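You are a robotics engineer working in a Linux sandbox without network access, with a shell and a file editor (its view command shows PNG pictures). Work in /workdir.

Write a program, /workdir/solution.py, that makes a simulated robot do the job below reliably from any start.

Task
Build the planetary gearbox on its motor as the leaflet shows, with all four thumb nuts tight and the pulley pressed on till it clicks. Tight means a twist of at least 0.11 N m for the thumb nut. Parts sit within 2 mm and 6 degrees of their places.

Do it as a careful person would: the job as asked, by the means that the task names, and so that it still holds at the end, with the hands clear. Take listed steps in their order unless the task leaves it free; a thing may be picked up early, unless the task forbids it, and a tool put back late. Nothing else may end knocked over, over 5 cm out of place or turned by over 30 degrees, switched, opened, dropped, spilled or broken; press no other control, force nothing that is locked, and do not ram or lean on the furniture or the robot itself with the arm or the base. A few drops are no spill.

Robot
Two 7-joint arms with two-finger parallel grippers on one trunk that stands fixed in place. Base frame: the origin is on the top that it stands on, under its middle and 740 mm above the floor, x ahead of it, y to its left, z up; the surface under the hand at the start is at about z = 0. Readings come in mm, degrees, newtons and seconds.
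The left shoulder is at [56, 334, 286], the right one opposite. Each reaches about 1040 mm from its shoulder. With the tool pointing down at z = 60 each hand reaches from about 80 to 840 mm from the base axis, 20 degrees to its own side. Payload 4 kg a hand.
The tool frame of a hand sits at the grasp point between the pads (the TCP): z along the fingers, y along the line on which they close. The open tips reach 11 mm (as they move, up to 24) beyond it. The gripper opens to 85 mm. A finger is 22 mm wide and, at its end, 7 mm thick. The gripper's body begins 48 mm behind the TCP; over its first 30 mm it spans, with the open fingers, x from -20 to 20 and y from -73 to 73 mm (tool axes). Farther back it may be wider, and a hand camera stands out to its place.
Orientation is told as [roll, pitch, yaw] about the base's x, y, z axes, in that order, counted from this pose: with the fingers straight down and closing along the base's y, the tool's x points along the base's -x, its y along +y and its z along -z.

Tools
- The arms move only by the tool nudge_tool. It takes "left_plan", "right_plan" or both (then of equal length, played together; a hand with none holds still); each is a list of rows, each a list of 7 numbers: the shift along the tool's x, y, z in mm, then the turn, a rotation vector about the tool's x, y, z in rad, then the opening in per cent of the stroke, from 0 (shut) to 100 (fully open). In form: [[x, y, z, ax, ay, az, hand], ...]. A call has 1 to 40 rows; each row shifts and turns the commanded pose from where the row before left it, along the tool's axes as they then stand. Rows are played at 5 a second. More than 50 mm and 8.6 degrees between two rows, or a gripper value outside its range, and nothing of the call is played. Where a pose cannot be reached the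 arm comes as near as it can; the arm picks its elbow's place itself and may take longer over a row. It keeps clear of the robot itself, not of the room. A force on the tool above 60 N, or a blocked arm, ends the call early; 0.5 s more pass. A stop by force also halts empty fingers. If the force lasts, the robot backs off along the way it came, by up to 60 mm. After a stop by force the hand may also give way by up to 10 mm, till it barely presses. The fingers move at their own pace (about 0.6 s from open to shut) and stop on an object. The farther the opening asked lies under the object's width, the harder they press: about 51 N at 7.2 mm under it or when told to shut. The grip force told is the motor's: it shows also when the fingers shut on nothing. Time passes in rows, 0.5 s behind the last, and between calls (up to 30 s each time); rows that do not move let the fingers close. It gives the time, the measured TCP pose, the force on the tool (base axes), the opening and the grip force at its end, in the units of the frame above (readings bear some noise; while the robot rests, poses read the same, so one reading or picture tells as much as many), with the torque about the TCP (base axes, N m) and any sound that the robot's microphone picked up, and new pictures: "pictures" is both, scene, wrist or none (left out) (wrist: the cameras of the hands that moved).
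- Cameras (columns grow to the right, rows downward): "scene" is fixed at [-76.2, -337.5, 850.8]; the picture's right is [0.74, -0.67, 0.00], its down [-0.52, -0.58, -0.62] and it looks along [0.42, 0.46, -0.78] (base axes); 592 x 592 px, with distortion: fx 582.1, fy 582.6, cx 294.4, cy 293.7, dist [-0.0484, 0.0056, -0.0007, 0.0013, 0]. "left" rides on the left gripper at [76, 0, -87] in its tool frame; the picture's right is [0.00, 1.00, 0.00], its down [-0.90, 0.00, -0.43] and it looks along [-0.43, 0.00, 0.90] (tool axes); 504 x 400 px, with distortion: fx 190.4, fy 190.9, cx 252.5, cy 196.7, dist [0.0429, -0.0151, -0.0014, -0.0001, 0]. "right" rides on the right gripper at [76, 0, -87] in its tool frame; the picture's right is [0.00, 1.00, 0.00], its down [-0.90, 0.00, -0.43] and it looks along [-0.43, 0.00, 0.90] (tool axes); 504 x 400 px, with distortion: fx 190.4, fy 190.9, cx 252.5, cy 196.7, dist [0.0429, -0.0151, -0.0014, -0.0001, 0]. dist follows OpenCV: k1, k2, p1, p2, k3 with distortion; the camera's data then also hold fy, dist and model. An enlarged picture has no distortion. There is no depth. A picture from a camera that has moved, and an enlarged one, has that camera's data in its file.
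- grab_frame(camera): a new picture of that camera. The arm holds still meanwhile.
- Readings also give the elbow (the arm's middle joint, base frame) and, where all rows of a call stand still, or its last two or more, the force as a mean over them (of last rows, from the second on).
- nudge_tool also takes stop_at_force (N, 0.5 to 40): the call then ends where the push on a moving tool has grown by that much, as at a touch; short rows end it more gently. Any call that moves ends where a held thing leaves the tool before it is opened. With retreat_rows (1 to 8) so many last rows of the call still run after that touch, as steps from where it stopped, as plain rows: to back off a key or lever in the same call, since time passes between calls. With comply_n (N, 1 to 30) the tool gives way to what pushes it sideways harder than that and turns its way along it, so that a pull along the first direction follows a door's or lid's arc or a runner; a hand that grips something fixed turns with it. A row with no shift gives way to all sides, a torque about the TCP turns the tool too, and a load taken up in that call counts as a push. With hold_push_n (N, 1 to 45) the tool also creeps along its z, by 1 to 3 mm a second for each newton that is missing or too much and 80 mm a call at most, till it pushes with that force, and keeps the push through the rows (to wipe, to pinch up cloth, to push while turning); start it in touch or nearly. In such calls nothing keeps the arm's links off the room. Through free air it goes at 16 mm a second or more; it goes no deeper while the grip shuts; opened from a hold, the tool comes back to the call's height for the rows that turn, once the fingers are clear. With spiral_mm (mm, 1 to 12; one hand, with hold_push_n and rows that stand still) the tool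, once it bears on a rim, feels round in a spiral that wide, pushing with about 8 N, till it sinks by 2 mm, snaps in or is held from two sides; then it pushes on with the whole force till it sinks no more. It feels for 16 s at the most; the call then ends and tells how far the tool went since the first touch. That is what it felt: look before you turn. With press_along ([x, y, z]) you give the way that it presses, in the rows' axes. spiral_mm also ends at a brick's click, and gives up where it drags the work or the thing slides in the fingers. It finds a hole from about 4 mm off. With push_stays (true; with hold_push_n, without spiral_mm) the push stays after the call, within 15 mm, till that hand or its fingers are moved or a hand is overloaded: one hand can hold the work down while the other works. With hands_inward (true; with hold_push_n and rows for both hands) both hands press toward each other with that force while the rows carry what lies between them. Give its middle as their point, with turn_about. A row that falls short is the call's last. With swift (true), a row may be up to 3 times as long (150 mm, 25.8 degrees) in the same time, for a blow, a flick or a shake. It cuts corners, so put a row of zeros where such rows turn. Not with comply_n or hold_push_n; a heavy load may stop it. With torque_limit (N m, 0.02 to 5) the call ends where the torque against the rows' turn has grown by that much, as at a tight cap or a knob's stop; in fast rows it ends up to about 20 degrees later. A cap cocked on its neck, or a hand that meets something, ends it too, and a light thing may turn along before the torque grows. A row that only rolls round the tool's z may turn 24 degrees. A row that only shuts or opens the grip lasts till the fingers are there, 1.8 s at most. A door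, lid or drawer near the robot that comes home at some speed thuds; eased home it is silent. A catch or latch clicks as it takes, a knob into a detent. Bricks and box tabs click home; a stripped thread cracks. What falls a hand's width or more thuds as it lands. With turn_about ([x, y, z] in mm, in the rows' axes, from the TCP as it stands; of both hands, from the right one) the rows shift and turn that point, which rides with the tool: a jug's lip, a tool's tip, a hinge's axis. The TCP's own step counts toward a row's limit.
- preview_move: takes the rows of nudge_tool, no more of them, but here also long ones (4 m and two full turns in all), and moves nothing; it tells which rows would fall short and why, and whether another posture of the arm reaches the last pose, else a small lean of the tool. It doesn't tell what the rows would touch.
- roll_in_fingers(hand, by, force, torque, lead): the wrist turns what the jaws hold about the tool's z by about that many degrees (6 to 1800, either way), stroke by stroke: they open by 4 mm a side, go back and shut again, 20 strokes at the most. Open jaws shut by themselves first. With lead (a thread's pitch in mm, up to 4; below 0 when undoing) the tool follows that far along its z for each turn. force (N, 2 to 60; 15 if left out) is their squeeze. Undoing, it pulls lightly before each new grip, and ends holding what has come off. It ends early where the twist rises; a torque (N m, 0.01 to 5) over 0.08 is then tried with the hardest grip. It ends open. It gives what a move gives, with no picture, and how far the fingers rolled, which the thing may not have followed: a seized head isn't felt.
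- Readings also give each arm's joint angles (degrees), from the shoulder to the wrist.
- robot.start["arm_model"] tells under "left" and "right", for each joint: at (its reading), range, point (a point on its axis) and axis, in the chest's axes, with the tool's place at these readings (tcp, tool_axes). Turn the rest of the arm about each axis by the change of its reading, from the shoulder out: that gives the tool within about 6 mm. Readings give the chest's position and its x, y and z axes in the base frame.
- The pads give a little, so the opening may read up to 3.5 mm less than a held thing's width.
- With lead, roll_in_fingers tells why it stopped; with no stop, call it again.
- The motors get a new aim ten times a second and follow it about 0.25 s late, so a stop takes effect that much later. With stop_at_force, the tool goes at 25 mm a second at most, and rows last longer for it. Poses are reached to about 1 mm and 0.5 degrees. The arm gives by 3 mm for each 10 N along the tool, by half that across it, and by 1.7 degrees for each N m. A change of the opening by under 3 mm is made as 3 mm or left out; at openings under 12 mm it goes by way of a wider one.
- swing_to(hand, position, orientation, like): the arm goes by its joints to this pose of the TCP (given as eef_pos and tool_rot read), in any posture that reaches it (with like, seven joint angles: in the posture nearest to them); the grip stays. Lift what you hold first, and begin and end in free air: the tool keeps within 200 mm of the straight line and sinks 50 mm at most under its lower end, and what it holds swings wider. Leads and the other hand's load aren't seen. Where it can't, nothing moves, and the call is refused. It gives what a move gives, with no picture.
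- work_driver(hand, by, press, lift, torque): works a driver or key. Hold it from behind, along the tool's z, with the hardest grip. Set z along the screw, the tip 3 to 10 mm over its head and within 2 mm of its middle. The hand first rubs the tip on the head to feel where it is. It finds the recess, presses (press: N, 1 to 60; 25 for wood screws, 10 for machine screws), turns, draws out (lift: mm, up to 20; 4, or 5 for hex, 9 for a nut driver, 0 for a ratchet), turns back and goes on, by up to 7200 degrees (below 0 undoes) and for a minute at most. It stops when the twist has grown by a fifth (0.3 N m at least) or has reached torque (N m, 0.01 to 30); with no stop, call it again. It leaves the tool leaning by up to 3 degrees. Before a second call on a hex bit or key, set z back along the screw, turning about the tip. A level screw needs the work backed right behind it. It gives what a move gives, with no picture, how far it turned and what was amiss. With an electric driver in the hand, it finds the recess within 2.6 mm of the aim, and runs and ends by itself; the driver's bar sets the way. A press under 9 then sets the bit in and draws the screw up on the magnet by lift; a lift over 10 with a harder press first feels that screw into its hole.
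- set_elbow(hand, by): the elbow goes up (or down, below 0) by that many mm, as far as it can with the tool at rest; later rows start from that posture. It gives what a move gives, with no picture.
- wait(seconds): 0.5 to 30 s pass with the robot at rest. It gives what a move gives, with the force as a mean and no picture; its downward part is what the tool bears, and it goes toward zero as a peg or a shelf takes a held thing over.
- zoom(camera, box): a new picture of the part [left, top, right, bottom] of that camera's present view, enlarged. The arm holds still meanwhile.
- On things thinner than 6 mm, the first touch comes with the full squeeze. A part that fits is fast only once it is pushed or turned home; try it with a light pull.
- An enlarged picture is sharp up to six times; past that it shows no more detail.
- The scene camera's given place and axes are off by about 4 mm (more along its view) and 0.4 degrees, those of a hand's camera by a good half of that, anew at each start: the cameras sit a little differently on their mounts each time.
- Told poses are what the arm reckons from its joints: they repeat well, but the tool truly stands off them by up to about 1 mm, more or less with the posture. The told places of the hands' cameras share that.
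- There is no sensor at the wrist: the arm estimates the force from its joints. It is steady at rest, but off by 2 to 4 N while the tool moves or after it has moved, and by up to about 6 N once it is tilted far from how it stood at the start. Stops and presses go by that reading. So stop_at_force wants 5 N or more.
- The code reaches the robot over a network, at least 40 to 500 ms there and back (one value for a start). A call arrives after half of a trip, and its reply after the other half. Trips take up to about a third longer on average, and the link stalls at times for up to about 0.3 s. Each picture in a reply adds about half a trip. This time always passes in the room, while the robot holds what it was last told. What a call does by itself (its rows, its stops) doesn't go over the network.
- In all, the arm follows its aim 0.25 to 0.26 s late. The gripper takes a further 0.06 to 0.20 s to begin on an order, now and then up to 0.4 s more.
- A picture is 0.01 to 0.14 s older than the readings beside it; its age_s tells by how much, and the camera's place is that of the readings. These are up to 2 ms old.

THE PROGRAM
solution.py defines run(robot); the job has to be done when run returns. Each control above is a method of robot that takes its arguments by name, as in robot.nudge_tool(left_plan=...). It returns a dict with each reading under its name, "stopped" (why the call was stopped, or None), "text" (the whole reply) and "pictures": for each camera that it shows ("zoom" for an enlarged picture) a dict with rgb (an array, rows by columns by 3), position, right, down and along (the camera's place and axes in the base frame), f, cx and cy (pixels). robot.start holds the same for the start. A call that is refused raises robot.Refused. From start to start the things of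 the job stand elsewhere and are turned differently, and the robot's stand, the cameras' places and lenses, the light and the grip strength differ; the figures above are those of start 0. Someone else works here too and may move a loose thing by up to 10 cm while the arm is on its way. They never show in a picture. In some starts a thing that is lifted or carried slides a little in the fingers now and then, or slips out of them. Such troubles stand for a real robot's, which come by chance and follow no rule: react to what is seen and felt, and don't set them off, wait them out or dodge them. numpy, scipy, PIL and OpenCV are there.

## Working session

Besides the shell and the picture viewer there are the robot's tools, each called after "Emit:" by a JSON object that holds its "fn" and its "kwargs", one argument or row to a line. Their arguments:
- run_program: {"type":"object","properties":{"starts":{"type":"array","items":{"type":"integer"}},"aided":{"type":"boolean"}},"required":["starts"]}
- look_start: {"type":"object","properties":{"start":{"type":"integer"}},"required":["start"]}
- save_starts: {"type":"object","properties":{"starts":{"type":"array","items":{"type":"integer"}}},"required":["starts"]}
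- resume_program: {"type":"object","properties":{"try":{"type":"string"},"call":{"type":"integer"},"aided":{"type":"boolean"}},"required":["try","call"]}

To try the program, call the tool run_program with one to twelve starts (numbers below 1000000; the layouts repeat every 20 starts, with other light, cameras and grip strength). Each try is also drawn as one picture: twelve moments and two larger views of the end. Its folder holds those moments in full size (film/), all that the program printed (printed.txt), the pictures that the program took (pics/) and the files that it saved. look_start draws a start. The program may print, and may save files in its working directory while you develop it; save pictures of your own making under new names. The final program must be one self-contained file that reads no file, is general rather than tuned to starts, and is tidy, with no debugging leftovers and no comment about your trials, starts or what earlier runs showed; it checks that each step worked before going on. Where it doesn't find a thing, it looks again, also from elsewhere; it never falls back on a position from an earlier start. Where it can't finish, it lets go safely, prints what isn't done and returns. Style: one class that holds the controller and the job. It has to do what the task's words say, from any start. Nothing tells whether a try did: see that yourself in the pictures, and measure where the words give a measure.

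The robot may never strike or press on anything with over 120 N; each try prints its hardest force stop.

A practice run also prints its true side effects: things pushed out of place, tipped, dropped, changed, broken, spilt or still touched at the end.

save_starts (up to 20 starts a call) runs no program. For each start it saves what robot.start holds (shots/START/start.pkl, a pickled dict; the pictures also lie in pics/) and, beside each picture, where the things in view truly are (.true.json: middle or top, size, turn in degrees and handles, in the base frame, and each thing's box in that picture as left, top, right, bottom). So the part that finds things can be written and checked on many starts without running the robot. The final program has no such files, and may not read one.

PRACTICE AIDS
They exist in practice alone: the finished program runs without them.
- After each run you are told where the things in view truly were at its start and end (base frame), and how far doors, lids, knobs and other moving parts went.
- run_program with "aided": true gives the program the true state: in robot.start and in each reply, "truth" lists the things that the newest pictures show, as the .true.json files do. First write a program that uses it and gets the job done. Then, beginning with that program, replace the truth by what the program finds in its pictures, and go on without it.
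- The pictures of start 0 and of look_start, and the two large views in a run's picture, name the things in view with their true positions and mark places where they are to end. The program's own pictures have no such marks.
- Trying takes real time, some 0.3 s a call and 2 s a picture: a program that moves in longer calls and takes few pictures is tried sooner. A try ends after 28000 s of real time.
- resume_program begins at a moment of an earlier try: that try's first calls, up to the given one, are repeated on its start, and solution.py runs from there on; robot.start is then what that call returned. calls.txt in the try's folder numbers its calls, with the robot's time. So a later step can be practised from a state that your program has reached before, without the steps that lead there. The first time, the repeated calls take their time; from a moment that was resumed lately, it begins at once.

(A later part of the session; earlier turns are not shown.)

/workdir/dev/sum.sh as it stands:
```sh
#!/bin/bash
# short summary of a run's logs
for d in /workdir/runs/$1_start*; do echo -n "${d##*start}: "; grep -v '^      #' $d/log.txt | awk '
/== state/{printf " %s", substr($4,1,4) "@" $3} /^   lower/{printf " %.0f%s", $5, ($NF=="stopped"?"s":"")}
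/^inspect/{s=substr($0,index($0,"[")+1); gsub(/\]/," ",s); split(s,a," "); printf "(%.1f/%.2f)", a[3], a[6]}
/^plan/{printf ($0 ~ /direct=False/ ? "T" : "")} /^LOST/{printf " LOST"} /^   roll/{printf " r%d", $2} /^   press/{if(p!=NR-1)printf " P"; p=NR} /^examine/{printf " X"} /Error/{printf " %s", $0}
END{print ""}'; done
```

```bash
cd /workdir/dev; ./sum.sh 034 | cut -c1-420; echo; grep -v '^      #' ../runs/034_start27/log.txt | awk '/== state.*nut/{c++} c>=2' | grep -v '^check\|^hold\|^   line\|^take\|^grip' | cut -c1-170 | head -70
```

```text
20:  sun@46 56(0.9/0.68) carr@69T LOST X 67 50(-0.0/0.79) ring@158 50(0.2/0.67) plan@182 69 57(1.2/0.69) plan@212T 69 56(0.7/0.69) plan@260T 68 56(0.5/0.71) plat@305 73(0.0/0.83) cove@330 66(-0.6/0.80) bear@353 100(17.6/0.84) P(1.0/0.85) nut@390 95s r990 r900 r270 r8 r2(1.1/0.78) nut@423 95s r900 r900 r322 r70 r0(1.2/0.76) nut@456T 96s r970 r890 r296 r1(1.0/0.84) nut@506 X 95s r940 r900 r322 r1(1.1/0.80) pull@559 93(
21:  sun@46 X 57(1.2/0.68) carr@90 67 50(0.1/0.74) ring@134 50(0.4/0.59) plan@158 78s 78s 77s 78s 69 56(0.3/0.69) plan@193 76s 73 73s 73s 73 69 56(0.5/0.71) plan@230 76s 69 56(1.2/0.70) plat@259 73(0.1/0.81) cove@284T 67(-0.8/0.76) bear@328 101(18.8/0.53) P(0.7/0.84) nut@368 95 r930 r900 r321 r2(1.3/0.81) nut@397 95s r940 r900 r321 r11 r1(1.1/0.59) nut@430 95 r970 r900 r296 r2(1.3/0.85) nut@459 95s r990 r890 r270 r23
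22:  sun@46 56(0.2/0.76) carr@72 X 67 50(0.0/0.75) ring@134 50(0.5/0.62) plan@158 68 65s 56(0.8/0.68) plan@187T 69 56(0.1/0.72) plan@232 69 66s 66s 66s(11.6/0.69) P(0.8/0.73) plat@277 73(0.2/0.84) cove@302 67(-0.4/0.81) bear@325 100(19.3/0.74) P(0.2/0.86) nut@362 95s r930 r900 r322 r41 r1(0.7/0.83) nut@398 95s r890 r900 r361 r2(1.1/0.80) nut@430T 95s r970 r900 r296 r90 r52 r11(0.9/0.89) nut@488 95 r990 r890 r270 r27 
23:  sun@49T 57(1.9/0.70) carr@90 67 49(-0.4/0.68) ring@134T 50(0.0/0.64) plan@176 68 56(1.0/0.60) plan@203 69 56(-0.4/0.59) plan@230 69 55(0.5/0.58) plat@257 73(0.2/0.81) cove@285 102s 71s(0.3/0.76) bear@310 99(21.4/0.74) P(1.2/0.84) nut@347 95s r940 r900 r329 r90 r1(1.3/0.79) nut@380 95s r960 r900 r270 r11 r2(1.2/0.76) nut@413T 95s r1000 r900 r245 r2(1.4/0.81) nut@460T 94s r900 r900 r361 r27 r61(1.5/0.86) pull@511 
24:  sun@46T 56(1.0/0.68) carr@90 67 50(0.2/0.78) ring@134T 50(0.2/0.66) plan@179 69 56(1.0/0.69) plan@206T 69 56(1.2/0.64) plan@251 69 56(0.3/0.71) plat@281 73(-0.0/0.87) cove@309 67(-1.4/0.76) bear@332 100(17.7/0.73) P(0.7/0.81) nut@369 95 r900 r900 r322 r1(0.8/0.77) nut@398 95s r910 r900 r322 r26 r28(1.2/0.78) nut@431 95s r960 r900 r296 r2(0.6/0.80) nut@460 95s r940 r900 r322 r90 r17 r37(1.1/0.77) pull@497 93(1.5/
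25:  sun@46 56(1.2/0.70) carr@69 67 50(-0.1/0.80) ring@110T 50(0.1/0.68) plan@155 68 58(0.9/0.68) P(1.2/0.70) plan@194 69 56(0.2/0.68) plan@224 76s 69 56(0.3/0.68) plat@256 73(-0.2/0.76) cove@281 67(-1.4/0.69) bear@304 102s(20.0/0.64) P(0.9/0.75) nut@341 LOST X 95 r890 r900 r361 r2(1.0/0.77) nut@397 95s r890 r900 r372 r20 r11(1.3/0.83) nut@430 95s r940 r900 r322 r2(0.9/0.81) nut@459T 95 r990 r900 r270 r32 r1(0.9/0.85
27:  sun@49 56(-0.4/0.66) carr@72 67 53s(0.3/0.72) ring@113 50(-0.0/0.64) plan@137 69 64s 56(1.3/0.69) plan@166 68 56(-0.7/0.63) plan@196 69 56(0.6/0.62) plat@223 73(0.0/0.70) cove@248T 67(-1.0/0.67) bear@292 99(15.0/0.72) P(1.5/0.70) nut@329 LOST XT XT X 95s r940 r890 r322 r2(1.0/0.72) nut@444 LOST XT X 94s r230 r0 r0(-5.8/0.16) X XT XT LOST XT XT XT XT XT XT LOST XT XT LOST XT XT XT XT LOST XT XT XT XT LOST XT XT X
28:  sun@46T 56(0.5/0.71) carr@90 66 50(-0.1/0.82) ring@131T 50(0.1/0.64) plan@173 X 69 56(0.8/0.73) plan@221 68 65s 65s 61s(0.3/0.70) P(0.5/0.74) plan@262 69 56(0.5/0.70) plat@289T 73(0.1/0.86) cove@332T 67(-0.8/0.71) bear@376 101(19.1/0.53) P(1.3/0.69) nut@418 96s r910 r900 r322 r2(1.3/0.67) nut@447 95s r930 r900 r328 r1(1.2/0.74) nut@476 95s r950 r900 r296 r22 r2(1.5/0.75) nut@509T 95s r940 r900 r328 r90 r90 r0(1.
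29:  sun@46 56(0.3/0.75) carr@72 67 50(-0.1/0.75) ring@113T 50(0.3/0.66) plan@155 69 66s 66s 66s(0.8/0.66) P(1.5/0.70) plan@198 69 56(-0.1/0.69) plan@225 69 59s(0.9/0.71) P(0.9/0.72) plat@263 73(-0.4/0.85) cove@288 67s(-0.6/0.79) bear@311 99(21.5/0.75) P(0.8/0.83) nut@347 95s r1010 r900 r244 r2(1.2/0.78) nut@376 95s r920 r900 r322 r1(1.2/0.75) nut@405 95s r940 r900 r321 r17 r1(1.6/0.83) nut@441 LOST X 96s r960 r900 r
30:  sun@46 56(1.2/0.65) carr@69T 67 50(-0.5/0.68) ring@131 50(0.3/0.65) plan@158 69 56(0.7/0.70) plan@185 69 56(0.5/0.72) plan@212 76s 76s 70 56(1.0/0.63) plat@246 73(0.1/0.78) cove@271 66(-0.8/0.68) bear@294 101(15.9/0.60) P(0.9/0.69) nut@331 95s r890 r900 r372 r2(0.5/0.75) nut@360T 95 r940 r900 r296 r2(0.9/0.72) nut@410T 95 r980 r900 r286 r36 r2(1.2/0.77) nut@461 95 r990 r900 r260 r2(1.1/0.81) pull@490 104s 104s 9
36:  sun@49 56(0.3/0.63) carr@75 67 50(0.3/0.67) ring@116T 50(0.5/0.66) plan@158 69 65s 56(1.0/0.71) plan@187 69 56(-0.4/0.61) plan@214 69 56(1.3/0.70) plat@244 73(0.5/0.76) cove@269 X 67(-0.9/0.80) bear@313T 101(19.2/0.82) P(1.1/0.85) nut@368 95s r970 r890 r296 r0(1.1/0.74) nut@400 95s r990 r900 r245 r2(0.7/0.74) nut@429 95s r960 r900 r317 r90 r90 r0(0.5/0.77) nut@466T 95s r950 r900 r296 r43 r1(1.0/0.76) pull@517 10
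46:  sun@49 56(-0.7/0.64) carr@72 67 50(0.2/0.70) ring@113 50(0.3/0.67) plan@137 68 65s 65s 56(1.7/0.65) plan@168 69 56(0.8/0.64) plan@195T 69 56(0.5/0.62) plat@240 73(0.6/0.77) cove@265T 67s(-0.9/0.68) bear@306T 100(19.0/0.63) P(0.2/0.73) nut@360 95s r950 r900 r296 r2(1.2/0.72) nut@389 95s r970 r900 r270 r60 r63(0.7/0.77) nut@422 95s r920 r900 r360 r1(0.9/0.72) nut@451T 95 r930 r900 r343 r1(1.2/0.79) pull@498T 93(1.

== state 444 nut
plan nut [ 456.78 -110.41   -0.01] 0.00 right 45 0 direct=True 0.00 0.00
      true nut [455.0, -111.0, 7.0] yaw 142.00 tilt 0 [0.0, 13.0]
      true nut [455.0, -111.0, 7.0] yaw 142.00 tilt 0 [0.0, 13.0]
      true in hand [0.94 0.84 0.46] tilt 0 yaw -128.00 w 19.60
LOST [ 454.  -110.   166.5]
traces [(array([472., -82.]), 0.47), (array([ 314., -140.]), 0.06), (array([ 319., -184.]), 0.04)]
examine nut [472.35 -82.24   8.19] found [470.4  -82.84   9.99] 91.30 43.08 0.43 0.39 [463, 467, 471]
      true nut [471.0, -83.0, 10.0] yaw -49.00 tilt 90 [-3.0, 23.0]
plan nut [465.84 -87.11  10.13] 91.30 right 0 0 direct=False 0.22 10.44
      true nut [471.0, -83.0, 10.0] yaw -49.00 tilt 90 [-3.0, 23.0]
      true nut [471.0, -83.0, 10.0] yaw -49.00 tilt 90 [-3.0, 23.0]
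      true in hand [0.33 0.59 1.02] tilt 90 yaw 0.05 w 19.20
released 29.91 [458.52 -26.63   6.13]
traces [(array([460., -25.]), 0.73)]
examine nut [459.73 -25.37   5.98] found [458.07 -25.53   7.57] 4.59 -45.13 0.49 0.46 [495, 499, 503]
      true nut [459.0, -26.0, 7.0] yaw 162.00 tilt 0 [0.0, 13.0]
plan nut [ 356.66 -217.8    -0.01] 0.00 right 30 0 direct=True 0.00 0.00
      true nut [357.0, -218.0, 7.0] yaw -3.00 tilt 0 [0.0, 13.0]
      true nut [357.0, -218.0, 7.0] yaw -3.00 tilt 0 [0.0, 13.0]
      true in hand [ 1.96 -0.02  0.18] tilt 1 yaw 86.00 w 19.20
      true in hand [ 1.2   0.89 -0.57] tilt 1 yaw 86.30 w 19.20
   lower (0, 0, 0) 94.15 [3.1, 3.3, -2.4] stopped
   roll 230.00 2 the grip shut on nothing [291.2 -60.1 120.9] None
   roll 0.00 0 the jaws are shut, and hold nothing [291.2 -60.1 120.9] None
   roll 0.00 0 the jaws are shut, and hold nothing [291.2 -60.1 120.9] None
   fits [(84.2, 0.16), (93.3, 0.14)]
inspect nut [-0.02  0.37 -5.78] 0.13 -0.00 0.16 False
examine nut [320.9  -39.21  80.13] found [305.07 -38.29 114.98] 107.53 0.56 0.34 0.01 [533, 537, 541]
traces [(array([169., -69.]), 0.62)]
examine nut [169.19 -68.65   7.6 ] found [168.95 -69.73   6.56] 176.90 -179.96 0.51 0.46 [546, 550, 554]
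plan nut [169.17 -69.99  12.8 ] 176.90 right 255 -42 direct=False 0.23 20.93
traces [(array([168., -71.]), 0.71)]
examine nut [168.03 -70.99   6.02] found [167.36 -73.33   6.63] 179.30 -180.00 0.44 0.39 [571, 575, 579]
plan nut [167.29 -73.31  12.88] 179.30 right 255 -35 direct=False 0.00 21.67
      true in hand [ 0.4   0.79 -0.35] tilt 178 yaw -40.98 w 19.20
LOST [171.2 -58.6 155.1]
traces [(array([ 138., -145.]), 0.55)]
examine nut [ 137.76 -144.87    8.41] found [ 137.39 -147.86    7.45] 172.16 -105.13 0.48 0.39 [598, 602, 606]
plan nut [ 136.97 -148.6    13.64] 172.16 right 165 -42 direct=False 0.21 19.91
traces [(array([ 138., -146.]), 0.64)]
examine nut [ 138.42 -146.39    5.94] found [ 137.05 -148.36    7.31] 173.64 -149.91 0.52 0.43 [623, 627, 631]
      true nut [138.0, -148.0, 7.0] yaw 58.00 tilt 180 [0.0, 13.0]
plan nut [ 136.59 -148.87   13.52] 173.64 right 210 -42 direct=False 0.20 20.17
      true nut [138.0, -148.0, 7.0] yaw 58.00 tilt 180 [0.0, 13.0]
      true nut [138.0, -148.0, 7.0] yaw 58.00 tilt 180 [0.0, 13.0]
traces [(array([ 138., -148.]), 0.67)]
examine nut [ 138.12 -147.71    5.93] found [ 136.4  -149.64    7.6 ] 173.68 -134.93 0.51 0.43 [648, 652, 656]
      true nut [137.0, -150.0, 7.0] yaw 60.00 tilt 180 [0.0, 13.0]
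plan nut [ 135.97 -150.17   13.81] 173.68 right 195 -42 direct=False 0.18 20.14
      true nut [137.0, -150.0, 7.0] yaw 60.00 tilt 180 [0.0, 13.0]
      true nut [137.0, -150.0, 7.0] yaw 60.00 tilt 180 [0.0, 13.0]
traces [(array([ 137., -149.]), 0.64)]
examine nut [ 137.32 -148.57    5.98] found [ 136.   -150.65    7.82] 173.57 -165.04 0.47 0.40 [673, 677, 681]
plan nut [ 135.34 -150.88   14.03] 173.57 right 240 -42 direct=False 0.16 20.54
sweep ('left', 7, 0, 'rescue') [-184.73 -111.2    27.97] 20.41 1.48 [ 0.  0. 30.]
rescue off [ 0.19 -0.37  0.91]
released 132.01 [200.98 -77.    16.01]
traces [(array([213., -70.]), 0.57)]
examine nut [212.64 -69.56   7.85] found [214.73 -68.81   6.48] 178.54 179.99 0.51 0.46 [704, 708, 712]
      true nut [215.0, -69.0, 7.0] yaw 51.00 tilt 180 [0.0, 13.0]
plan nut [214.57 -68.86  12.73] 178.54 left 30 -42 direct=False 0.22 21.46
      true nut [215.0, -69.0, 7.0] yaw 51.00 tilt 180 [0.0, 13.0]
      true nut [215.0, -69.0, 7.0] yaw 51.00 tilt 180 [0.0, 13.0]
traces [(array([217., -68.]), 0.61)]
examine nut [216.54 -68.     6.  ] found [219.02 -66.98   6.47] 178.55 179.99 0.50 0.46 [729, 733, 737]
      true nut [219.0, -67.0, 7.0] yaw 53.00 tilt 180 [0.0, 13.0]
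plan nut [218.86 -66.98  12.72] 178.55 left 15 -42 direct=False 0.23 21.46
      true nut [219.0, -67.0, 7.0] yaw 53.00 tilt 180 [0.0, 13.0]
      true nut [219.0, -67.0, 7.0] yaw 53.00 tilt 180 [0.0, 13.0]
```

```bash
cd /workdir/dev; L=../runs/034_start27/log.txt; awk '/#51[89] /,/#529 /' $L | cut -c1-210; echo ...; awk '/#555 /,/#566 /' $L | cut -c1-210; echo ...; awk '/#607 /,/#619 /' $L | cut -c1-210
```

```text
      #518 t1194 nudge r [295.8, -63.6, 162.9] [0.0, 0.3, -130.3] F[-1.5, 0.5, -1.4] w19.2/26 J[47, 17, -2, 116, 1, 46, 1]   
      #519 t1196 nudge r [295.6, -63.3, 133.5] [0.0, 0.3, -130.3] F[-0.5, -0.6, 1.7] w19.2/26 J[47, 21, -2, 118, 1, 41, 0] {'stop_at_force': 12}  
hold nut moved [-0.04 -0.2  -0.05] tilt 0.20 spin -0.00 0.77
      true in hand [ 1.2   0.89 -0.57] tilt 1 yaw 86.30 w 19.20
      #521 t1198 nudge r [295.9, -63.1, 124.9] [0.0, 0.3, -130.3] F[-1.1, 0.5, 1.5] w19.2/26 J[47, 22, -2, 119, 1, 39, 0] {'stop_at_force': 15}  
   line [ 0.67  0.54 -0.45] [-0.27  0.08 -0.07]
      #522 t1199 nudge r [297.4, -61.5, 121.5] [-0.2, 1.0, -130.3] F[3.1, 3.3, -2.4] w19.2/26 J[46, 22, -2, 119, 1, 38, 1] {'stop_at_force': 9} stopped in row 3 (right hand): the force on the tool changed by as
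   lower (0, 0, 0) 94.15 [3.1, 3.3, -2.4] stopped
      #523 t1223 roll_ r [291.2, -60.1, 120.9] [-0.2, 0.0, -179.9] F[1.5, 0.6, -0.6] w0.0/36 J[69, 23, 26, 120, -16, 40, -32] {'by': 1800, 'force': 15, 'torque': 0.13, 'lead': 0.8} the grip shut on nothing 
   roll 230.00 2 the grip shut on nothing [291.2 -60.1 120.9] None
      #524 t1225 roll_ r [291.2, -60.1, 120.9] [-0.2, 0.0, -179.9] F[1.4, 0.6, -0.6] w0.0/35 J[69, 23, 26, 120, -16, 40, -32] {'by': 1800, 'force': 15, 'torque': 0.13, 'lead': 0.8} the jaws are shut, and hold n
   roll 0.00 0 the jaws are shut, and hold nothing [291.2 -60.1 120.9] None
      #525 t1227 roll_ r [291.2, -60.1, 120.9] [-0.2, 0.0, -179.9] F[1.5, 0.6, -0.6] w0.0/35 J[69, 23, 26, 120, -16, 40, -32] {'by': 1800, 'force': 15, 'torque': 0.13, 'lead': 0.8} the jaws are shut, and hold n
   roll 0.00 0 the jaws are shut, and hold nothing [291.2 -60.1 120.9] None
      #526 t1230 nudge r [290.6, -60.8, 150.1] [-0.3, 0.0, -179.9] F[-1.6, 0.6, -0.6] w0.0/35 J[71, 20, 28, 118, -13, 45, -35] {'stop_at_force': 15}  
      #527 t1231 nudge r [290.6, -60.9, 149.6] [-0.2, -0.1, -179.9] F[-1.6, 0.6, -0.6] w70.0/0 J[71, 20, 28, 118, -13, 45, -35]   
   fits [(84.2, 0.16), (93.3, 0.14)]
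inspect nut [-0.02  0.37 -5.78] 0.13 -0.00 0.16 False
      #529 t1234 nudge r [291.2, -60.6, 189.7] [-0.3, 0.0, -179.9] F[-0.5, 0.8, -1.4] w70.0/0 J[72, 15, 29, 114, -10, 52, -38]   
...
      #555 t1326 nudge r [194.2, -101.2, 190.1] [-0.1, -0.2, 127.5] F[0.4, -0.6, -2.2] w84.8/0 J[59, 4, 0, 127, 0, 49, -112]   
      #556 t1333 swing r [173.4, -51.4, 190.1] [0.0, -42.2, -104.9] F[-1.4, 0.1, 0.2] w84.8/0 J[70, 38, -1, 90, 4, 94, 3]   
      #557 t1334 nudge r [173.5, -51.6, 190.0] [0.1, -42.2, -104.9] F[-1.4, 0.1, 0.2] w50.0/0 J[70, 38, -1, 90, 4, 94, 3]   
check nut [169.76 -69.62  12.81] -179.90 0.51 0.85
      #559 t1337 nudge r [173.5, -51.5, 190.0] [0.1, -42.2, -104.9] F[-1.4, 0.1, 0.2] w30.0/0 J[70, 38, -1, 90, 4, 94, 3]   
      #560 t1339 nudge r [173.8, -51.8, 50.9] [0.1, -42.3, -105.0] F[-1.7, 0.6, -1.1] w30.0/0 J[70, 53, -2, 94, 4, 76, 1] {'stop_at_force': None}  
check nut [169.31 -68.73  12.82] -179.91 0.34 0.57
      #562 t1340 nudge r [173.2, -50.5, 42.1] [0.1, -42.1, -105.0] F[-0.6, 0.6, 0.6] w30.0/0 J[70, 54, -2, 94, 4, 75, 1] {'stop_at_force': None}  
      #563 t1342 nudge r [173.3, -50.7, 25.2] [0.1, -42.2, -105.0] F[0.4, -1.7, 3.6] w30.0/0 J[70, 56, -2, 94, 4, 73, 1] {'stop_at_force': 10}  
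take nut off [ 0.01 -0.31 -0.4 ]
      #564 t1344 nudge r [173.4, -50.2, 25.7] [0.0, -42.2, -104.9] F[-1.7, 0.9, 2.4] w12.8/0 J[70, 56, -2, 93, 4, 73, 1]   
grip 12.80 0.20
      #565 t1346 nudge r [173.5, -50.3, 25.2] [0.0, -42.1, -104.9] F[-2.8, 3.0, 2.1] w30.0/0 J[70, 56, -2, 94, 4, 73, 1]   
      #566 t1350 nudge r [173.4, -50.7, 190.0] [0.0, -42.0, -104.9] F[0.3, -0.7, -2.4] w29.6/0 J[69, 38, -2, 90, 4, 94, 2]   
...
      #607 t1442 nudge r [198.6, -129.7, 190.6] [-0.2, 0.2, 127.1] F[-1.1, 1.1, -1.6] w84.8/0 J[62, 1, 7, 130, 0, 49, -108]   
      #608 t1448 swing r [146.7, -132.0, 189.8] [0.0, -42.0, -120.0] F[-1.6, 0.6, 2.1] w84.8/0 J[62, 30, -2, 107, -2, 85, -3]   
      #609 t1450 nudge r [146.7, -132.0, 189.7] [0.0, -42.0, -120.0] F[-1.7, 0.6, 2.1] w50.0/0 J[62, 30, -2, 107, -2, 85, -3]   
check nut [ 138.   -147.84   13.64] -105.18 0.51 0.82
      #611 t1452 nudge r [146.7, -132.0, 189.7] [0.0, -42.0, -120.0] F[-1.7, 0.6, 2.1] w30.0/0 J[62, 30, -2, 107, -2, 85, -3]   
      #612 t1454 nudge r [147.9, -131.3, 54.3] [0.1, -42.2, -120.0] F[-0.5, 0.3, -0.5] w30.0/0 J[62, 47, -2, 111, -1, 64, -3] {'stop_at_force': None}  
check nut [ 139.17 -145.09   13.64] -105.18 0.39 0.55
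      #614 t1456 nudge r [148.8, -128.2, 43.7] [0.1, -42.0, -120.0] F[-2.2, 0.5, -0.8] w30.0/0 J[62, 48, -2, 111, -1, 63, -3] {'stop_at_force': None}  
      #615 t1458 nudge r [148.6, -128.3, 26.1] [0.1, -42.0, -120.0] F[-0.5, 0.5, 0.5] w30.0/0 J[62, 51, -2, 110, -1, 61, -3] {'stop_at_force': 10}  
take nut off [-0.    0.03 -0.87]
      #616 t1459 nudge r [148.7, -128.3, 26.1] [0.1, -42.0, -120.1] F[-0.5, 0.1, 0.7] w12.8/0 J[62, 51, -2, 110, -1, 61, -3]   
grip 12.80 0.50
      #617 t1461 nudge r [148.7, -128.3, 26.0] [0.1, -42.0, -120.1] F[-0.8, 0.1, 0.0] w30.0/0 J[62, 51, -2, 110, -1, 61, -3]   
      #618 t1465 nudge r [148.3, -128.8, 191.0] [0.0, -41.9, -120.0] F[-1.1, 1.7, -1.5] w30.0/0 J[61, 30, -2, 107, -1, 85, -3]   
      #619 t1467 nudge r [148.2, -128.8, 190.5] [0.0, -42.0, -120.0] F[-1.1, 1.7, -1.6] w85.2/0 J[61, 30, -2, 107, -1, 85, -3]   
```

```bash
cd /workdir/dev; L=../runs/034_start27/log.txt; awk '/== state.*nut/{c++} c>=2' $L | grep '^plan\|^take\|^grip\|^released\|^LOST\|^sweep\|^check' | awk '/^check/{printf " c(%s,%s)", $(NF-1), $NF; next} /^plan/{printf "\n"} {printf " %s", $0}' | sed 's/direct=//; s/  */ /g' | cut -c1-260; grep -n "60 N\|over the\|force on the tool" ../runs/034_start28/log.txt | grep -v stop_at_force | cut -c1-260
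```

```text
 plan nut [ 456.78 -110.41 -0.01] 0.00 right 45 0 True 0.00 0.00 c(0.68,0.97) c(0.68,0.92) take nut off [0.06 0.26 0.52] grip 19.60 25.40 LOST [ 454. -110. 166.5]
 plan nut [465.84 -87.11 10.13] 91.30 right 0 0 False 0.22 10.44 c(0.56,0.96) c(0.64,0.74) take nut off [ 0.88 -0.38 0.32] grip 19.20 25.90 released 29.91 [458.52 -26.63 6.13]
 plan nut [ 356.66 -217.8 -0.01] 0.00 right 30 0 True 0.00 0.00 c(0.67,0.97) c(0.69,0.93) take nut off [-0.04 -0.52 0.22] grip 19.20 25.60
 plan nut [169.17 -69.99 12.8 ] 176.90 right 255 -42 False 0.23 20.93 c(0.51,0.85) c(0.34,0.57) take nut off [ 0.01 -0.31 -0.4 ] grip 12.80 0.20
 plan nut [167.29 -73.31 12.88] 179.30 right 255 -35 False 0.00 21.67 c(0.57,0.89) c(0.48,0.55) take nut off [ 0.04 -0.38 0.28] grip 19.20 21.00 LOST [171.2 -58.6 155.1]
 plan nut [ 136.97 -148.6 13.64] 172.16 right 165 -42 False 0.21 19.91 c(0.51,0.82) c(0.39,0.55) take nut off [-0. 0.03 -0.87] grip 12.80 0.50
 plan nut [ 136.59 -148.87 13.52] 173.64 right 210 -42 False 0.20 20.17 c(0.44,0.83) c(0.36,0.55) take nut off [ 0.33 0.13 -0.65] grip 13.20 0.00
 plan nut [ 135.97 -150.17 13.81] 173.68 right 195 -42 False 0.18 20.14 c(0.49,0.83) c(0.41,0.57) take nut off [0.17 0.06 0.15] grip 13.20 0.30
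 plan nut [ 135.34 -150.88 14.03] 173.57 right 240 -42 False 0.16 20.54 sweep ('left', 7, 0, 'rescue') [-184.73 -111.2 27.97] 20.41 1.48 [ 0. 0. 30.] grip 19.60 released 132.01 [200.98 -77. 16.01]
 plan nut [214.57 -68.86 12.73] 178.54 left 30 -42 False 0.22 21.46 c(0.57,0.88) c(0.36,0.79) take nut off [ 0.06 -0.6 0.13] grip 12.80 0.10
 plan nut [218.86 -66.98 12.72] 178.55 left 15 -42 False 0.23 21.46 c(0.61,0.87) c(0.41,0.75) take nut off [-0. 0.25 0.5 ] grip 18.00 17.20 LOST [201.9 -71.5 35.1]
 plan nut [224.41 -67.3 12.87] 179.15 left 30 -42 False 0.20 21.34 c(0.60,0.87) c(0.39,0.78) take nut off [-0.06 -0.08 0.19] grip 13.20 0.60
 plan nut [228.16 -65.7 12.7 ] 179.82 left 15 -42 False 0.21 21.21 c(0.45,0.85) c(0.36,0.79) take nut off [-0.52 -0.35 0.2 ] grip 18.00 17.20 LOST [211.2 -71. 35.6]
 plan nut [233.97 -64.96 12.67] 179.64 left 15 -42 False 0.22 21.21 c(0.64,0.87) c(0.38,0.83) take nut off [ 0.34 0.42 -0.35] grip 12.80 0.10
 plan nut [237.43 -64.01 12.62] 178.54 left 30 -42 False 0.24 21.47 c(0.59,0.88) c(0.37,0.84) take nut off [ 0.14 -0.01 0.15] grip 13.20 0.10
 plan nut [241.55 -61.64 12.6 ] 178.79 right 300 -42 False 0.22 21.84 c(0.55,0.72) c(0.41,0.62) take nut off [-0.31 0.27 0.27] grip 19.20 21.60 released 78.27 [230.45 78.13 7.94]
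 plan nut [226.43 72.15 10.73] 94.89 right 0 0 False 0.48 11.30 c(0.55,0.99) c(0.65,0.98) take nut off [ 0.14 -0.24 0.42] grip 19.20 25.70 LOST [225. 81.6 52.2]
 plan nut [ 69.08 160.87 13.02] 179.22 left 165 -42 False 0.17 21.19 c(0.48,0.86) c(0.41,0.54) take nut off [ 0.41 -0.03 0.45] grip 13.20 0.00
 plan nut [ 64.73 161.66 13.3 ] 179.21 left 135 -42 False 0.15 21.19 c(0.52,0.84) c(0.46,0.55) take nut off [-0.19 -0.47 0.68] grip 13.20 0.60
 plan nut [ 62.61 164.14 12.88] 178.31 left 180 -42 False 0.54 21.45 c(0.45,0.85) c(0.44,0.50) take nut off [-0.18 0.25 -0.21] grip 13.20 0.40
 plan nut [ 57.93 164.22 12.57] 179.07 right 345 -42 False 0.24 21.59 sweep ('right', 5, 0, 'rescue') [-263.15 203.37 26.1 ] 19.86 1.39 [ 0. 0. 30.] grip 19.60 LOST [ 58.2 164.3 108.1]
 plan nut [ 44.79 169.66 13.35] 177.92 right 165 -42 False 0.19 20.86 c(0.52,0.85) c(0.50,0.54) take nut off [ 0.11 -1.18 -0.05] grip 13.20 0.00
 plan nut [ 34.63 173.93 13.15] 178.36 left 150 -42 False 0.17 21.44 c(0.47,0.84) c(0.46,0.54) take nut off [0.19 0.36 0.68] grip 12.00 0.10
 plan nut [ 30.79 175.76 13.02] 179.53 right 0 -42 False 0.19 21.19
 plan nut [ 30.79 175.76 13.02] 179.53 right 345 -42 False 0.27 21.25 sweep ('right', 5, 0, 'rescue') [-290.19 214.92 26.51] 19.89 1.40 [ 0. 0. 30.] grip 19.20 LOST [190.6 263.2 157.5]
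 plan nut [132.13 330.74 4.39] 43.00 right 180 7 False 264318.00 264324.00
572:      #408 t696 nudge r [319.9, 110.2, 114.7] [-0.1, 0.4, -120.1] F[-0.8, -1.0, 2.7] w13.1/0 J[58, 38, -2, 89, 2, 52, -1]  stopped in row 6 (right hand): the force on the tool passed its limit at 60 N (the readings are from after the stop); the commanded p
854:   press 94.43 0.60 None [-0.4  0. ] [ 0.16 -0.08]
856:   press 91.73 11.60 None [-1.7  1.2] [ 0.86 -0.58]
```

```bash
cd /workdir/dev; L=../runs/034_start28/log.txt; awk '/#403 /,/#416 /' $L | cut -c1-170; for s in 20 21 22 23 24 25 29 30 36 46; do echo -n "$s: "; grep -v '^      #' ../runs/034_start$s/log.txt | awk '/== state/{p=($4=="bearing"||$4=="pulley"); if(p) printf " | %s", $4} p&&/^   press/{printf " %.1f/%.0f%s", $2,$3,($4!="None"?"*":"")}'; echo; done
```

```text
      #403 t686 nudge r [320.5, 110.3, 136.5] [-0.1, 0.1, -120.1] F[0.2, 1.7, 0.1] w12.8/0 J[58, 37, -2, 88, 1, 56, 0] {'stop_at_force': 10}  
   press 105.25 0.50 None [0.4 2.2] [ 0.01 -0.19]
      #404 t688 nudge r [320.5, 110.9, 134.1] [-0.1, 0.1, -120.1] F[-1.9, -1.4, 10.3] w13.1/0 J[58, 37, -2, 88, 1, 55, 0]   
   press 102.85 10.70 None [-1.7 -0.9] [0.01 0.41]
      #405 t690 nudge r [320.4, 110.9, 132.5] [-0.1, 0.2, -120.1] F[-3.5, -4.2, 21.0] w13.1/0 J[58, 37, -2, 88, 2, 55, 0]   
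   press 101.25 21.40 None [-3.3 -3.7] [-0.09  0.41]
      #406 t692 nudge r [320.5, 110.6, 125.6] [-0.1, 0.3, -120.0] F[-3.7, -6.1, 22.4] w13.1/0 J[58, 38, -2, 88, 2, 54, 0]   
   press 94.35 22.80 None [-3.5 -5.6] [0.01 0.11]
      #407 t694 nudge r [320.2, 110.0, 120.3] [-0.1, 0.4, -120.0] F[-4.9, -7.7, 28.1] w13.1/1 J[58, 38, -2, 89, 2, 53, 0]   
   press 89.05 28.50 None [-4.7 -7.2] [-0.29 -0.49]
      #408 t696 nudge r [319.9, 110.2, 114.7] [-0.1, 0.4, -120.1] F[-0.8, -1.0, 2.7] w13.1/0 J[58, 38, -2, 89, 2, 52, -1]  stopped in row 6 (right hand): the force on the
   press 83.45 3.10 None [-0.6 -0.5] [-0.59 -0.29]
      #409 t698 nudge r [320.0, 110.3, 114.5] [0.0, 0.6, -120.1] F[-2.9, -4.6, 15.7] w13.1/0 J[58, 38, -2, 90, 2, 52, -1]   
   press 83.25 16.10 None [-2.7 -4.1] [-0.49 -0.19]
      #410 t700 nudge r [320.0, 110.3, 114.5] [0.0, 0.5, -120.1] F[-5.2, -9.0, 29.9] w13.1/0 J[58, 38, -2, 90, 2, 52, -1]   
   press 83.25 30.30 None [-5.  -8.5] [-0.49 -0.19]
      #411 t702 nudge r [320.1, 110.2, 114.4] [-0.1, 0.6, -120.1] F[-7.1, -11.1, 42.0] w13.1/1 J[58, 38, -2, 90, 2, 52, -1]   
   press 83.15 42.40 None [ -6.9 -10.6] [-0.39 -0.29]
      #412 t703 nudge r [320.1, 110.2, 114.4] [-0.1, 0.7, -120.1] F[-6.6, -10.5, 46.5] w13.6/1 J[58, 38, -2, 90, 2, 51, -1]   
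   press 83.15 46.90 None [ -6.4 -10. ] [-0.39 -0.29]
      #413 t704 nudge r [320.0, 110.1, 114.4] [-0.1, 0.9, -120.1] F[-5.8, -9.5, 49.3] w13.6/2 J[58, 38, -2, 90, 2, 51, -1]   
   press 83.15 49.70 None [-5.6 -9. ] [-0.49 -0.39]
      #414 t706 nudge r [320.3, 110.0, 114.5] [-0.1, 0.9, -120.1] F[-5.4, -9.0, 52.0] w10.9/8 J[58, 38, -2, 90, 2, 51, -1]   
   press 83.25 52.40 None [-5.2 -8.5] [-0.19 -0.49]
      #415 t708 nudge r [318.8, 106.1, 120.1] [-0.1, 0.7, -120.1] F[-0.5, 0.9, -0.4] w12.5/0 J[58, 37, -2, 90, 2, 52, -1] {'stop_at_force': 15} stopped in row 8 (right ha
      #416 t710 nudge r [318.5, 106.1, 150.4] [-0.1, 0.7, -120.1] F[0.5, -0.2, 0.2] w12.0/0 J[57, 35, -3, 88, 2, 56, -1] {'stop_at_force': 15}  
20:  | bearing 103.8/-1 100.0/9 94.7/12 86.7/12 82.8/20 82.8/38 82.7/47 82.7/53 | pulley 94.7/1 91.4/10 90.9/26 89.6/42*
21:  | bearing 106.2/3 105.8/17 105.0/31 104.7/45 104.5/49 93.0/29 89.0/37 88.2/46 83.0/39 83.0/50 83.0/52 | pulley 96.1/-0 91.4/6 90.9/22 90.0/34*
22:  | bearing 105.2/-1 101.7/8 98.2/18 90.8/18 88.7/31 82.5/32 82.5/46 82.5/50 | pulley 95.0/-0 91.2/8 89.9/22*
23:  | bearing 107.5/0 104.0/9 101.7/22 95.7/26 89.2/32 83.2/33 83.2/48 83.2/51 | pulley 95.4/3 91.6/9 90.3/22*
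24:  | bearing 104.2/-2 99.8/9 94.7/12 86.8/12 82.8/22 82.8/40 82.8/50 82.8/52 | pulley 94.2/1 91.4/11 90.1/28*
25:  | bearing 105.7/0 102.0/8 96.0/14 89.2/16 82.8/17 82.8/35 82.8/48 82.8/51 | pulley 94.3/-2 91.2/6 90.8/23 90.0/36*
29:  | bearing 108.0/-0 103.8/8 100.7/21 93.5/23 88.7/29 82.8/35 82.8/50 | pulley 95.3/-2 91.3/8 89.9/24*
30:  | bearing 103.5/2 102.5/17 98.8/27 90.5/27 88.8/40 83.5/37 83.5/48 83.3/51 | pulley 94.9/0 91.2/8 90.8/22 89.5/36*
36:  | bearing 105.2/-0 103.0/10 101.3/23 94.5/24 88.8/29 83.5/35 83.3/47 83.3/51 | pulley 93.7/-0 91.1/12 89.6/29*
46:  | bearing 104.5/-1 101.8/9 95.5/12 88.8/16 82.8/23 82.8/42 82.8/52 | pulley 94.6/1 91.5/13 90.2/29*
```

```bash
cd /workdir/runs; ls -ld --time-style=full-iso /workdir/solution.py 034_start*/film.png 034_start*/v006.pkl 033*/film.png 032*/film.png 2>/dev/null | awk '{print $7, $9}' | sort | cut -c1-8,19-; df -h /workdir | tail -1; du -sh /workdir/runs; nproc
```

```text
00:00:00 032_start0/film.png
00:00:00 033_start2/film.png
00:00:00 034_start20/film.png
00:00:00 034_start21/film.png
00:00:00 034_start22/film.png
00:00:00 034_start23/film.png
00:00:00 034_start24/film.png
00:00:00 034_start25/film.png
00:00:00 034_start27/film.png
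00:00:00 034_start28/film.png
00:00:00 034_start29/film.png
00:00:00 034_start30/film.png
00:00:00 034_start36/film.png
00:00:00 034_start46/film.png
10:21:53 /workdir/solution.py
/dev/vda        252G  7.0G   75G   9% /
5.6G	/workdir/runs
2
```

```bash
cd /workdir/dev; awk '/#41[0-9] |#42[01] /' ../runs/034_start46/log.txt | cut -c1-330; grep -v '^      #' ../runs/034_start46/log.txt | awk '/== state 389/,/== state 422/' | cut -c1-200; grep -A28 "^#417 roll" ../runs/034_start46/text.txt | grep -v "^left\|^chest\|elbow\|joint" | cut -c1-250
```

```text
      #410 t1000 roll_ r [296.2, -213.8, 119.7] [-0.8, -0.1, -45.6] F[0.7, -0.6, -0.3] w29.3/0 J[85, 56, 104, 136, -56, 76, -175] {'by': 1800, 'force': 15, 'torque': 0.13, 'lead': 0.8}  
      #411 t1038 roll_ r [296.6, -213.7, 119.1] [0.3, 1.1, 80.0] F[0.3, -1.0, -0.7] w29.3/0 J[81, 26, 72, 136, -36, 43, -82] {'by': 1800, 'force': 15, 'torque': 0.13, 'lead': 0.8} the twist at the wrist rose to the torque asked for 
      #412 t1039 nudge r [296.1, -213.8, 149.8] [0.3, 1.0, 79.9] F[0.1, -0.3, -2.4] w29.3/0 J[89, 22, 81, 133, -28, 48, -89]   
      #413 t1044 swing r [296.8, -213.3, 150.3] [-0.1, -0.1, -155.3] F[0.3, 0.4, -1.2] w29.3/0 J[26, 9, 0, 132, 0, 40, -1]   
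      #414 t1046 nudge r [296.5, -213.7, 117.5] [-0.1, -0.1, -155.3] F[0.7, -0.1, -0.5] w29.3/0 J[26, 14, 0, 135, 0, 32, -1] {'stop_at_force': 10}  
      #415 t1072 roll_ r [296.7, -213.9, 117.4] [-0.2, 0.0, 179.0] F[-0.6, 0.1, -0.3] w29.3/0 J[30, 13, 5, 135, -2, 32, -24] {'by': 90, 'force': 50, 'torque': 0.18, 'lead': 0.8} the twist at the wrist rose to the torque asked for 
      #416 t1073 nudge r [296.4, -214.0, 150.8] [-0.2, 0.1, 179.0] F[-0.1, 0.3, -2.8] w29.3/0 J[30, 8, 5, 132, -1, 40, -25]   
      #417 t1075 swing r [296.3, -213.6, 150.4] [0.0, 0.1, -154.8] F[-0.3, -0.2, -2.1] w29.3/0 J[27, 8, 1, 132, 0, 40, 0]   
      #418 t1077 nudge r [296.5, -213.8, 118.3] [0.0, 0.1, -154.9] F[1.0, -1.3, -0.8] w29.3/0 J[27, 13, 1, 135, 0, 32, 0] {'stop_at_force': 10}  
      #419 t1093 roll_ r [296.6, -214.2, 117.9] [-0.2, 0.0, 116.3] F[0.0, -0.2, -1.6] w29.3/0 J[43, 14, 21, 136, -9, 32, -79] {'by': 90, 'force': 50, 'torque': 0.18, 'lead': 0.8} the twist at the wrist rose to the torque asked for 
      #420 t1095 nudge r [296.2, -213.8, 150.5] [-0.3, 0.0, 116.3] F[0.1, 0.2, -0.9] w29.3/0 J[45, 8, 22, 133, -5, 40, -84] {'stop_at_force': 15}  
      #421 t1097 nudge r [296.2, -213.8, 150.2] [-0.2, 0.0, 116.3] F[0.1, 0.2, -0.9] w70.3/0 J[45, 8, 22, 133, -5, 40, -83]   
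== state 389 nut
plan nut [311.29   1.69  -0.01] 0.00 right 55 0 direct=True 0.00 0.00
check nut [313.89   0.27  -0.01] -0.00 0.68 0.96
      true nut [314.0, 0.0, 7.0] yaw -171.00 tilt 0 [0.0, 13.0]
check nut [313.88  -0.1    0.03] -0.00 0.66 0.95
      true nut [314.0, 0.0, 7.0] yaw -171.00 tilt 0 [0.0, 13.0]
take nut off [ 0.64 -0.31  0.71]
grip 19.80 28.60
hold nut moved [0.31 0.13 0.01] tilt 0.20 spin -0.00 0.73
      true in hand [-0.26  0.46  0.47] tilt 0 yaw -81.00 w 19.80
hold nut moved [-0.03  0.15  0.01] tilt 0.10 spin -0.00 0.76
      true in hand [ 0.3   0.31 -0.24] tilt 0 yaw -81.00 w 19.80
   line [-0.24  0.15 -0.17] [0.02 0.15 0.03]
   lower (0, 0, 0) 95.23 [0.8, 0.2, -0.5] stopped
   roll 970.00 6 None [ 296.4 -212.9  120.5] None
   roll 900.00 6 None [ 296.2 -213.8  119.7] None
   roll 270.00 4 the twist at the wrist rose to the torque asked for [ 296.6 -213.7  119.1] None
   roll 60.00 4 the twist at the wrist rose to the torque asked for [ 296.7 -213.9  117.4] None
   roll 63.00 3 the twist at the wrist rose to the torque asked for [ 296.6 -214.2  117.9] None
   fits [(90.7, 0.77), (90.8, 0.75)]
      true nut [296.0, -214.0, 96.0] yaw 133.00 tilt 0 [90.0, 103.0]
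inspect nut [-0.2  -0.08  0.7 ] 0.37 0.00 0.77 True
== state 422 nut
```

```bash
cd /workdir/dev; for f in x3 x4 x5 x6; do echo "--$f"; head -c 900 $f.py; done; grep -l crack ../runs/*/text.txt | head; grep -h "^   roll" ../runs/034_*/log.txt | sed 's/\[.*//' | awk '{$2="";$3="";print}' | sort | uniq -c; grep -A30 "^#419 roll" ../runs/034_start46/text.txt | cut -c1-200 | grep -v "^left\|^chest\|elbow\|joint" | head -20
```

```text
--x3
def main(g):
    if not g.motor:
        g.find_motor()
        for h in SIDE: g.calibrate(h)
    data=[]
    ok=g.check
    g.check=lambda hand,part,reach: ok(hand,part,reach) if upright(part) and not hasattr(part,'fake') else True
    TILTS_=None
    for name in NAMES:
      try:
        goal=Record(kind=name,R=np.eye(3),t=np.r_[0,0,GRIPS[name].seat])
        part=g.choose(name); H=KINDS[name].height
        for step in range(2):
            # pretend that the part is the other way up, so that standing it up lays it down
            if name=='plate' and step: break
            real=part; flip=Record(kind=name,R=turn('x',180),t=np.r_[0,0,H])
            if step==0:
                best=None
                for hand in SIDE:
                    for tilt in (-35,-28):
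                        w=g.grip_size(part,tilt)[0]; pts=g.hand_points(w+10,w); bl=g.surroundings(hand,part)
             --x4
def main(g):
    carrier=g.built[1]; k=sum(p.kind=='planet' for p in g.built); g.measure(carrier)
    angle=yaw_of(carrier.R)+120*k
    goal=Record(kind='planet',R=turn('z',angle),t=np.r_[carrier.t[:2]+polar(15.75,angle),56])
    plan=g.fetch(goal); hand=plan.hand; place=g.bring(plan,goal); M=g.motor_for[hand]
    rad=M.R@np.r_[polar(1,angle),0]; tan=np.cross(UP,rad); g.note('rad',rad,'place',place.t)
    def rep(tag,f0,look=False):
        e=g.onto(g.tool(hand),g.held).t-place.t; f=np.array(g.reply[hand+'_contact_force'])-f0; w=''
        if look:
            g.look(hand,M.t+75*UP,52)
            w=' '.join(f"{x['name'][:8]}{x['centre']} t{x['tilt']} y{x['yaw']:.0f} {x['foot_top_z']}" for x in g.robot.truth if x['name'] in('planet carrier','sun gear') or x['name']=='planet gear' and x['centre'][2]>68)
        g.note('TRY',tag,'d',g.depth(hand),'err',e@rad,e@tan,'F',np.r_[f@rad,f@tan,f[2--x5
def main(g):
    goal=Record(kind='nut',R=np.eye(3),t=np.r_[STUDS[0],90])
    plan=g.fetch(goal); hand=plan.hand; place=g.bring(plan,goal); g.insert(hand,place); R=g.aim[hand].R
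    def yaw():
        g.look(hand,place.t,30); c=[x for x in g.robot.truth if x['name']=='thumb nut' and x['centre'][2]>80]
        return [(x['yaw'],x['centre'][2]) for x in c]
    for _ in range(3):
        if g.roll(hand,1800,.13)[1]: break
    pose=g.grip_pose(place,yaw_of(R@DOWN)+180)
    for rep in range(2):
        g.rise(hand,150); g.swing(hand,g.raised(pose,32)); g.opening[hand]=28; g.move(hand,pose,step=5,stop_at_force=10)
        g.note('T open',g.reply[hand+'_wrist_torque'],g.reply[hand+'_contact_force'],yaw())
        w=g.grip(hand,0); g.note('T shut',w,g.reply[hand+'_grip_force'],g.reply[hand+'_wrist_torque'],g.reply[hand+'_contact_force'],yaw())
        for i in range(9):
            a=g.aim[hand]--x6
def main(g):
    k=len(g.built)-3
    for phase,bias in [(0,0),(15,0),(0,.7),(15,-.6),(7,0),(0,1.2),(15,0),(0,.7),(0,0),(7,.7)]:
        goal=g.goal('planet',k); ang=yaw_of(g.built[1].R)+120*k
        goal.R=turn('z',ang+phase); goal.t=goal.t+np.r_[polar(bias,ang),0]
        plan=g.fetch(goal); hand=plan.hand; place=g.bring(plan,goal)
        g.line_up(hand,place,79)
        g.move(hand,g.raised(g.aim[hand],68-79),step=2.5,stop_at_force=10)
        d=g.depth(hand); F=g.reply[hand+'_contact_force']
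        g.look(hand,place.t,40)
        tr=[(x['name'][:8],x['centre'],x['yaw'],x['tilt']) for x in g.robot.truth if x['centre'][2]>55 and ('planet' in x['name'] or 'sun' in x['name'])]
        g.note('TRY',phase,bias,'depth',d,F,'ang',ang,tr)
        g.rise(hand,130,step=5); g.set_down(hand)
        if g.missing('planet'): g.hunt('planet')
     98 roll   None
      1 roll   the grip shut on nothing
      2 roll   the jaws are shut, and hold nothing
    108 roll   the twist at the wrist rose to the torque asked for
#419 roll_in_fingers {'hand': 'right', 'by': 90, 'force': 50, 'torque': 0.18, 'lead': 0.8}
t: 1093.1
right_eef_pos: [296.6, -214.2, 117.9]
right_tool_rot: [-0.2, 0.0, 116.3]
right_contact_force: [0.0, -0.2, -1.6]
right_mean force: [-0.11, -0.23, -1.55]
right_wrist_torque: [-0.08, -0.28, -0.05]
right_width: 29.3
right_grip_force: 0.0
fingers rolled: 63.0
strokes: 3
stopped: the twist at the wrist rose to the torque asked for
#420 nudge_tool {'right_plan': [[0.0, -0.016007130061240254, -4.5856863479735805, 0.0, 0.0, 0.0, 34.470588235294116], [0.0, -0.016007130061240254, -4.5856863479735805, 0.0, 0.0, 0.0, 34.47058823529411
t: 1095.2
```

```bash
cd /workdir/dev; tail -c 900 x5.py; f=$(grep -l "^T open" ../runs/*/log.txt); echo $f; for x in $f; do grep "^T\|^   roll" $x | cut -c1-150 | head -50; done
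```

```text
hand+'_grip_force'],g.reply[hand+'_wrist_torque'],g.reply[hand+'_contact_force'],yaw())
        for i in range(9):
            a=g.aim[hand]; g.move(hand,Record(R=turn('z',-3)@a.R,t=a.t)); T=g.reply[hand+'_wrist_torque']
            g.note('T',i,g.reply[hand+'_tool_rot'][2],T,g.reply[hand+'_contact_force'],g.reply[hand+'_width'],yaw(),g.reply.get('heard'))
            if abs(T[2])>.25: break
        g.grip(hand,28); g.note('T after',g.reply[hand+'_wrist_torque'],yaw())
        if rep==0:
            g.move(hand,pose)
            for force,torque in ((15,.2),(50,.2),(50,.15)):
                g.reply=g.robot.roll_in_fingers(hand=hand,by=60,force=force,torque=torque,lead=.8); g.aim[hand]=g.tool(hand); g.opening[hand]=g.reply[hand+'_width']
                g.note('T roll',force,torque,g.reply['fingers rolled'],g.reply['stopped'],g.reply.get('heard'),yaw())
                g.move(hand,pose)
../runs/026_start2/log.txt
   roll 930.00 6 None [345.7  35.  120. ] None
   roll 900.00 6 None [344.4  34.5 117.5] None
   roll 322.00 4 the twist at the wrist rose to the torque asked for [344.9  35.1 115.8] None
T open [0.56, 0.35, 0.07] [1.9, -2.7, -0.1] [(-55.0, 96.0)]
T shut 19.50 38.80 [0.36, 0.51, 0.11] [4.0, -1.5, 1.3] [(-55.0, 96.0)]
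T 0 -130.00 [0.54, 0.6, 0.18] [3.7, -2.9, 1.0] 19.50 [(-55.0, 96.0)] None
T 1 -133.00 [0.3, 0.55, 0.07] [2.4, 0.0, -1.3] 19.20 [(-55.0, 96.0)] None
T 2 -136.00 [0.37, 0.52, 0.04] [2.6, -1.4, 0.0] 19.20 [(-56.0, 96.0)] None
T 3 -138.80 [0.53, 0.53, 0.02] [2.1, -1.9, 1.4] 19.20 [(-57.0, 96.0)] None
T 4 -142.00 [0.35, 0.46, 0.15] [4.6, -1.3, -0.3] 19.50 [(-60.0, 96.0)] None
T 5 -144.90 [0.08, 0.39, 0.0] [4.1, -0.5, 0.1] 19.50 [(-62.0, 96.0)] None
T 6 -148.00 [0.31, 0.4, 0.16] [4.6, -2.2, 2.4] 19.50 [(-64.0, 96.0)] None
T 7 -150.80 [0.55, 0.13, 0.17] [2.3, -3.3, 1.4] 19.50 [(-64.0, 96.0)] None
T 8 -153.90 [0.14, 0.35, 0.22] [1.8, -0.6, 1.9] 19.50 [(-65.0, 96.0)] None
T after [0.18, 0.41, -0.07] [(-65.0, 96.0)]
T roll 15 0.20 60.00 None None [(-69.0, 96.0)]
T roll 50 0.20 1.00 the twist at the wrist rose to the torque asked for None [(-70.0, 96.0)]
T roll 50 0.15 1.00 the twist at the wrist rose to the torque asked for None [(-71.0, 96.0)]
T open [-0.04, 0.37, -0.03] [1.3, 0.2, -0.5] [(-71.0, 96.0)]
T shut 19.20 38.80 [0.14, 0.49, 0.02] [1.5, -1.3, 1.2] [(-71.0, 96.0)]
T 0 -130.10 [0.0, 0.5, 0.28] [2.7, -0.4, 0.0] 19.20 [(-71.0, 96.0)] None
T after [0.02, 0.55, 0.05] [(-71.0, 96.0)]
```

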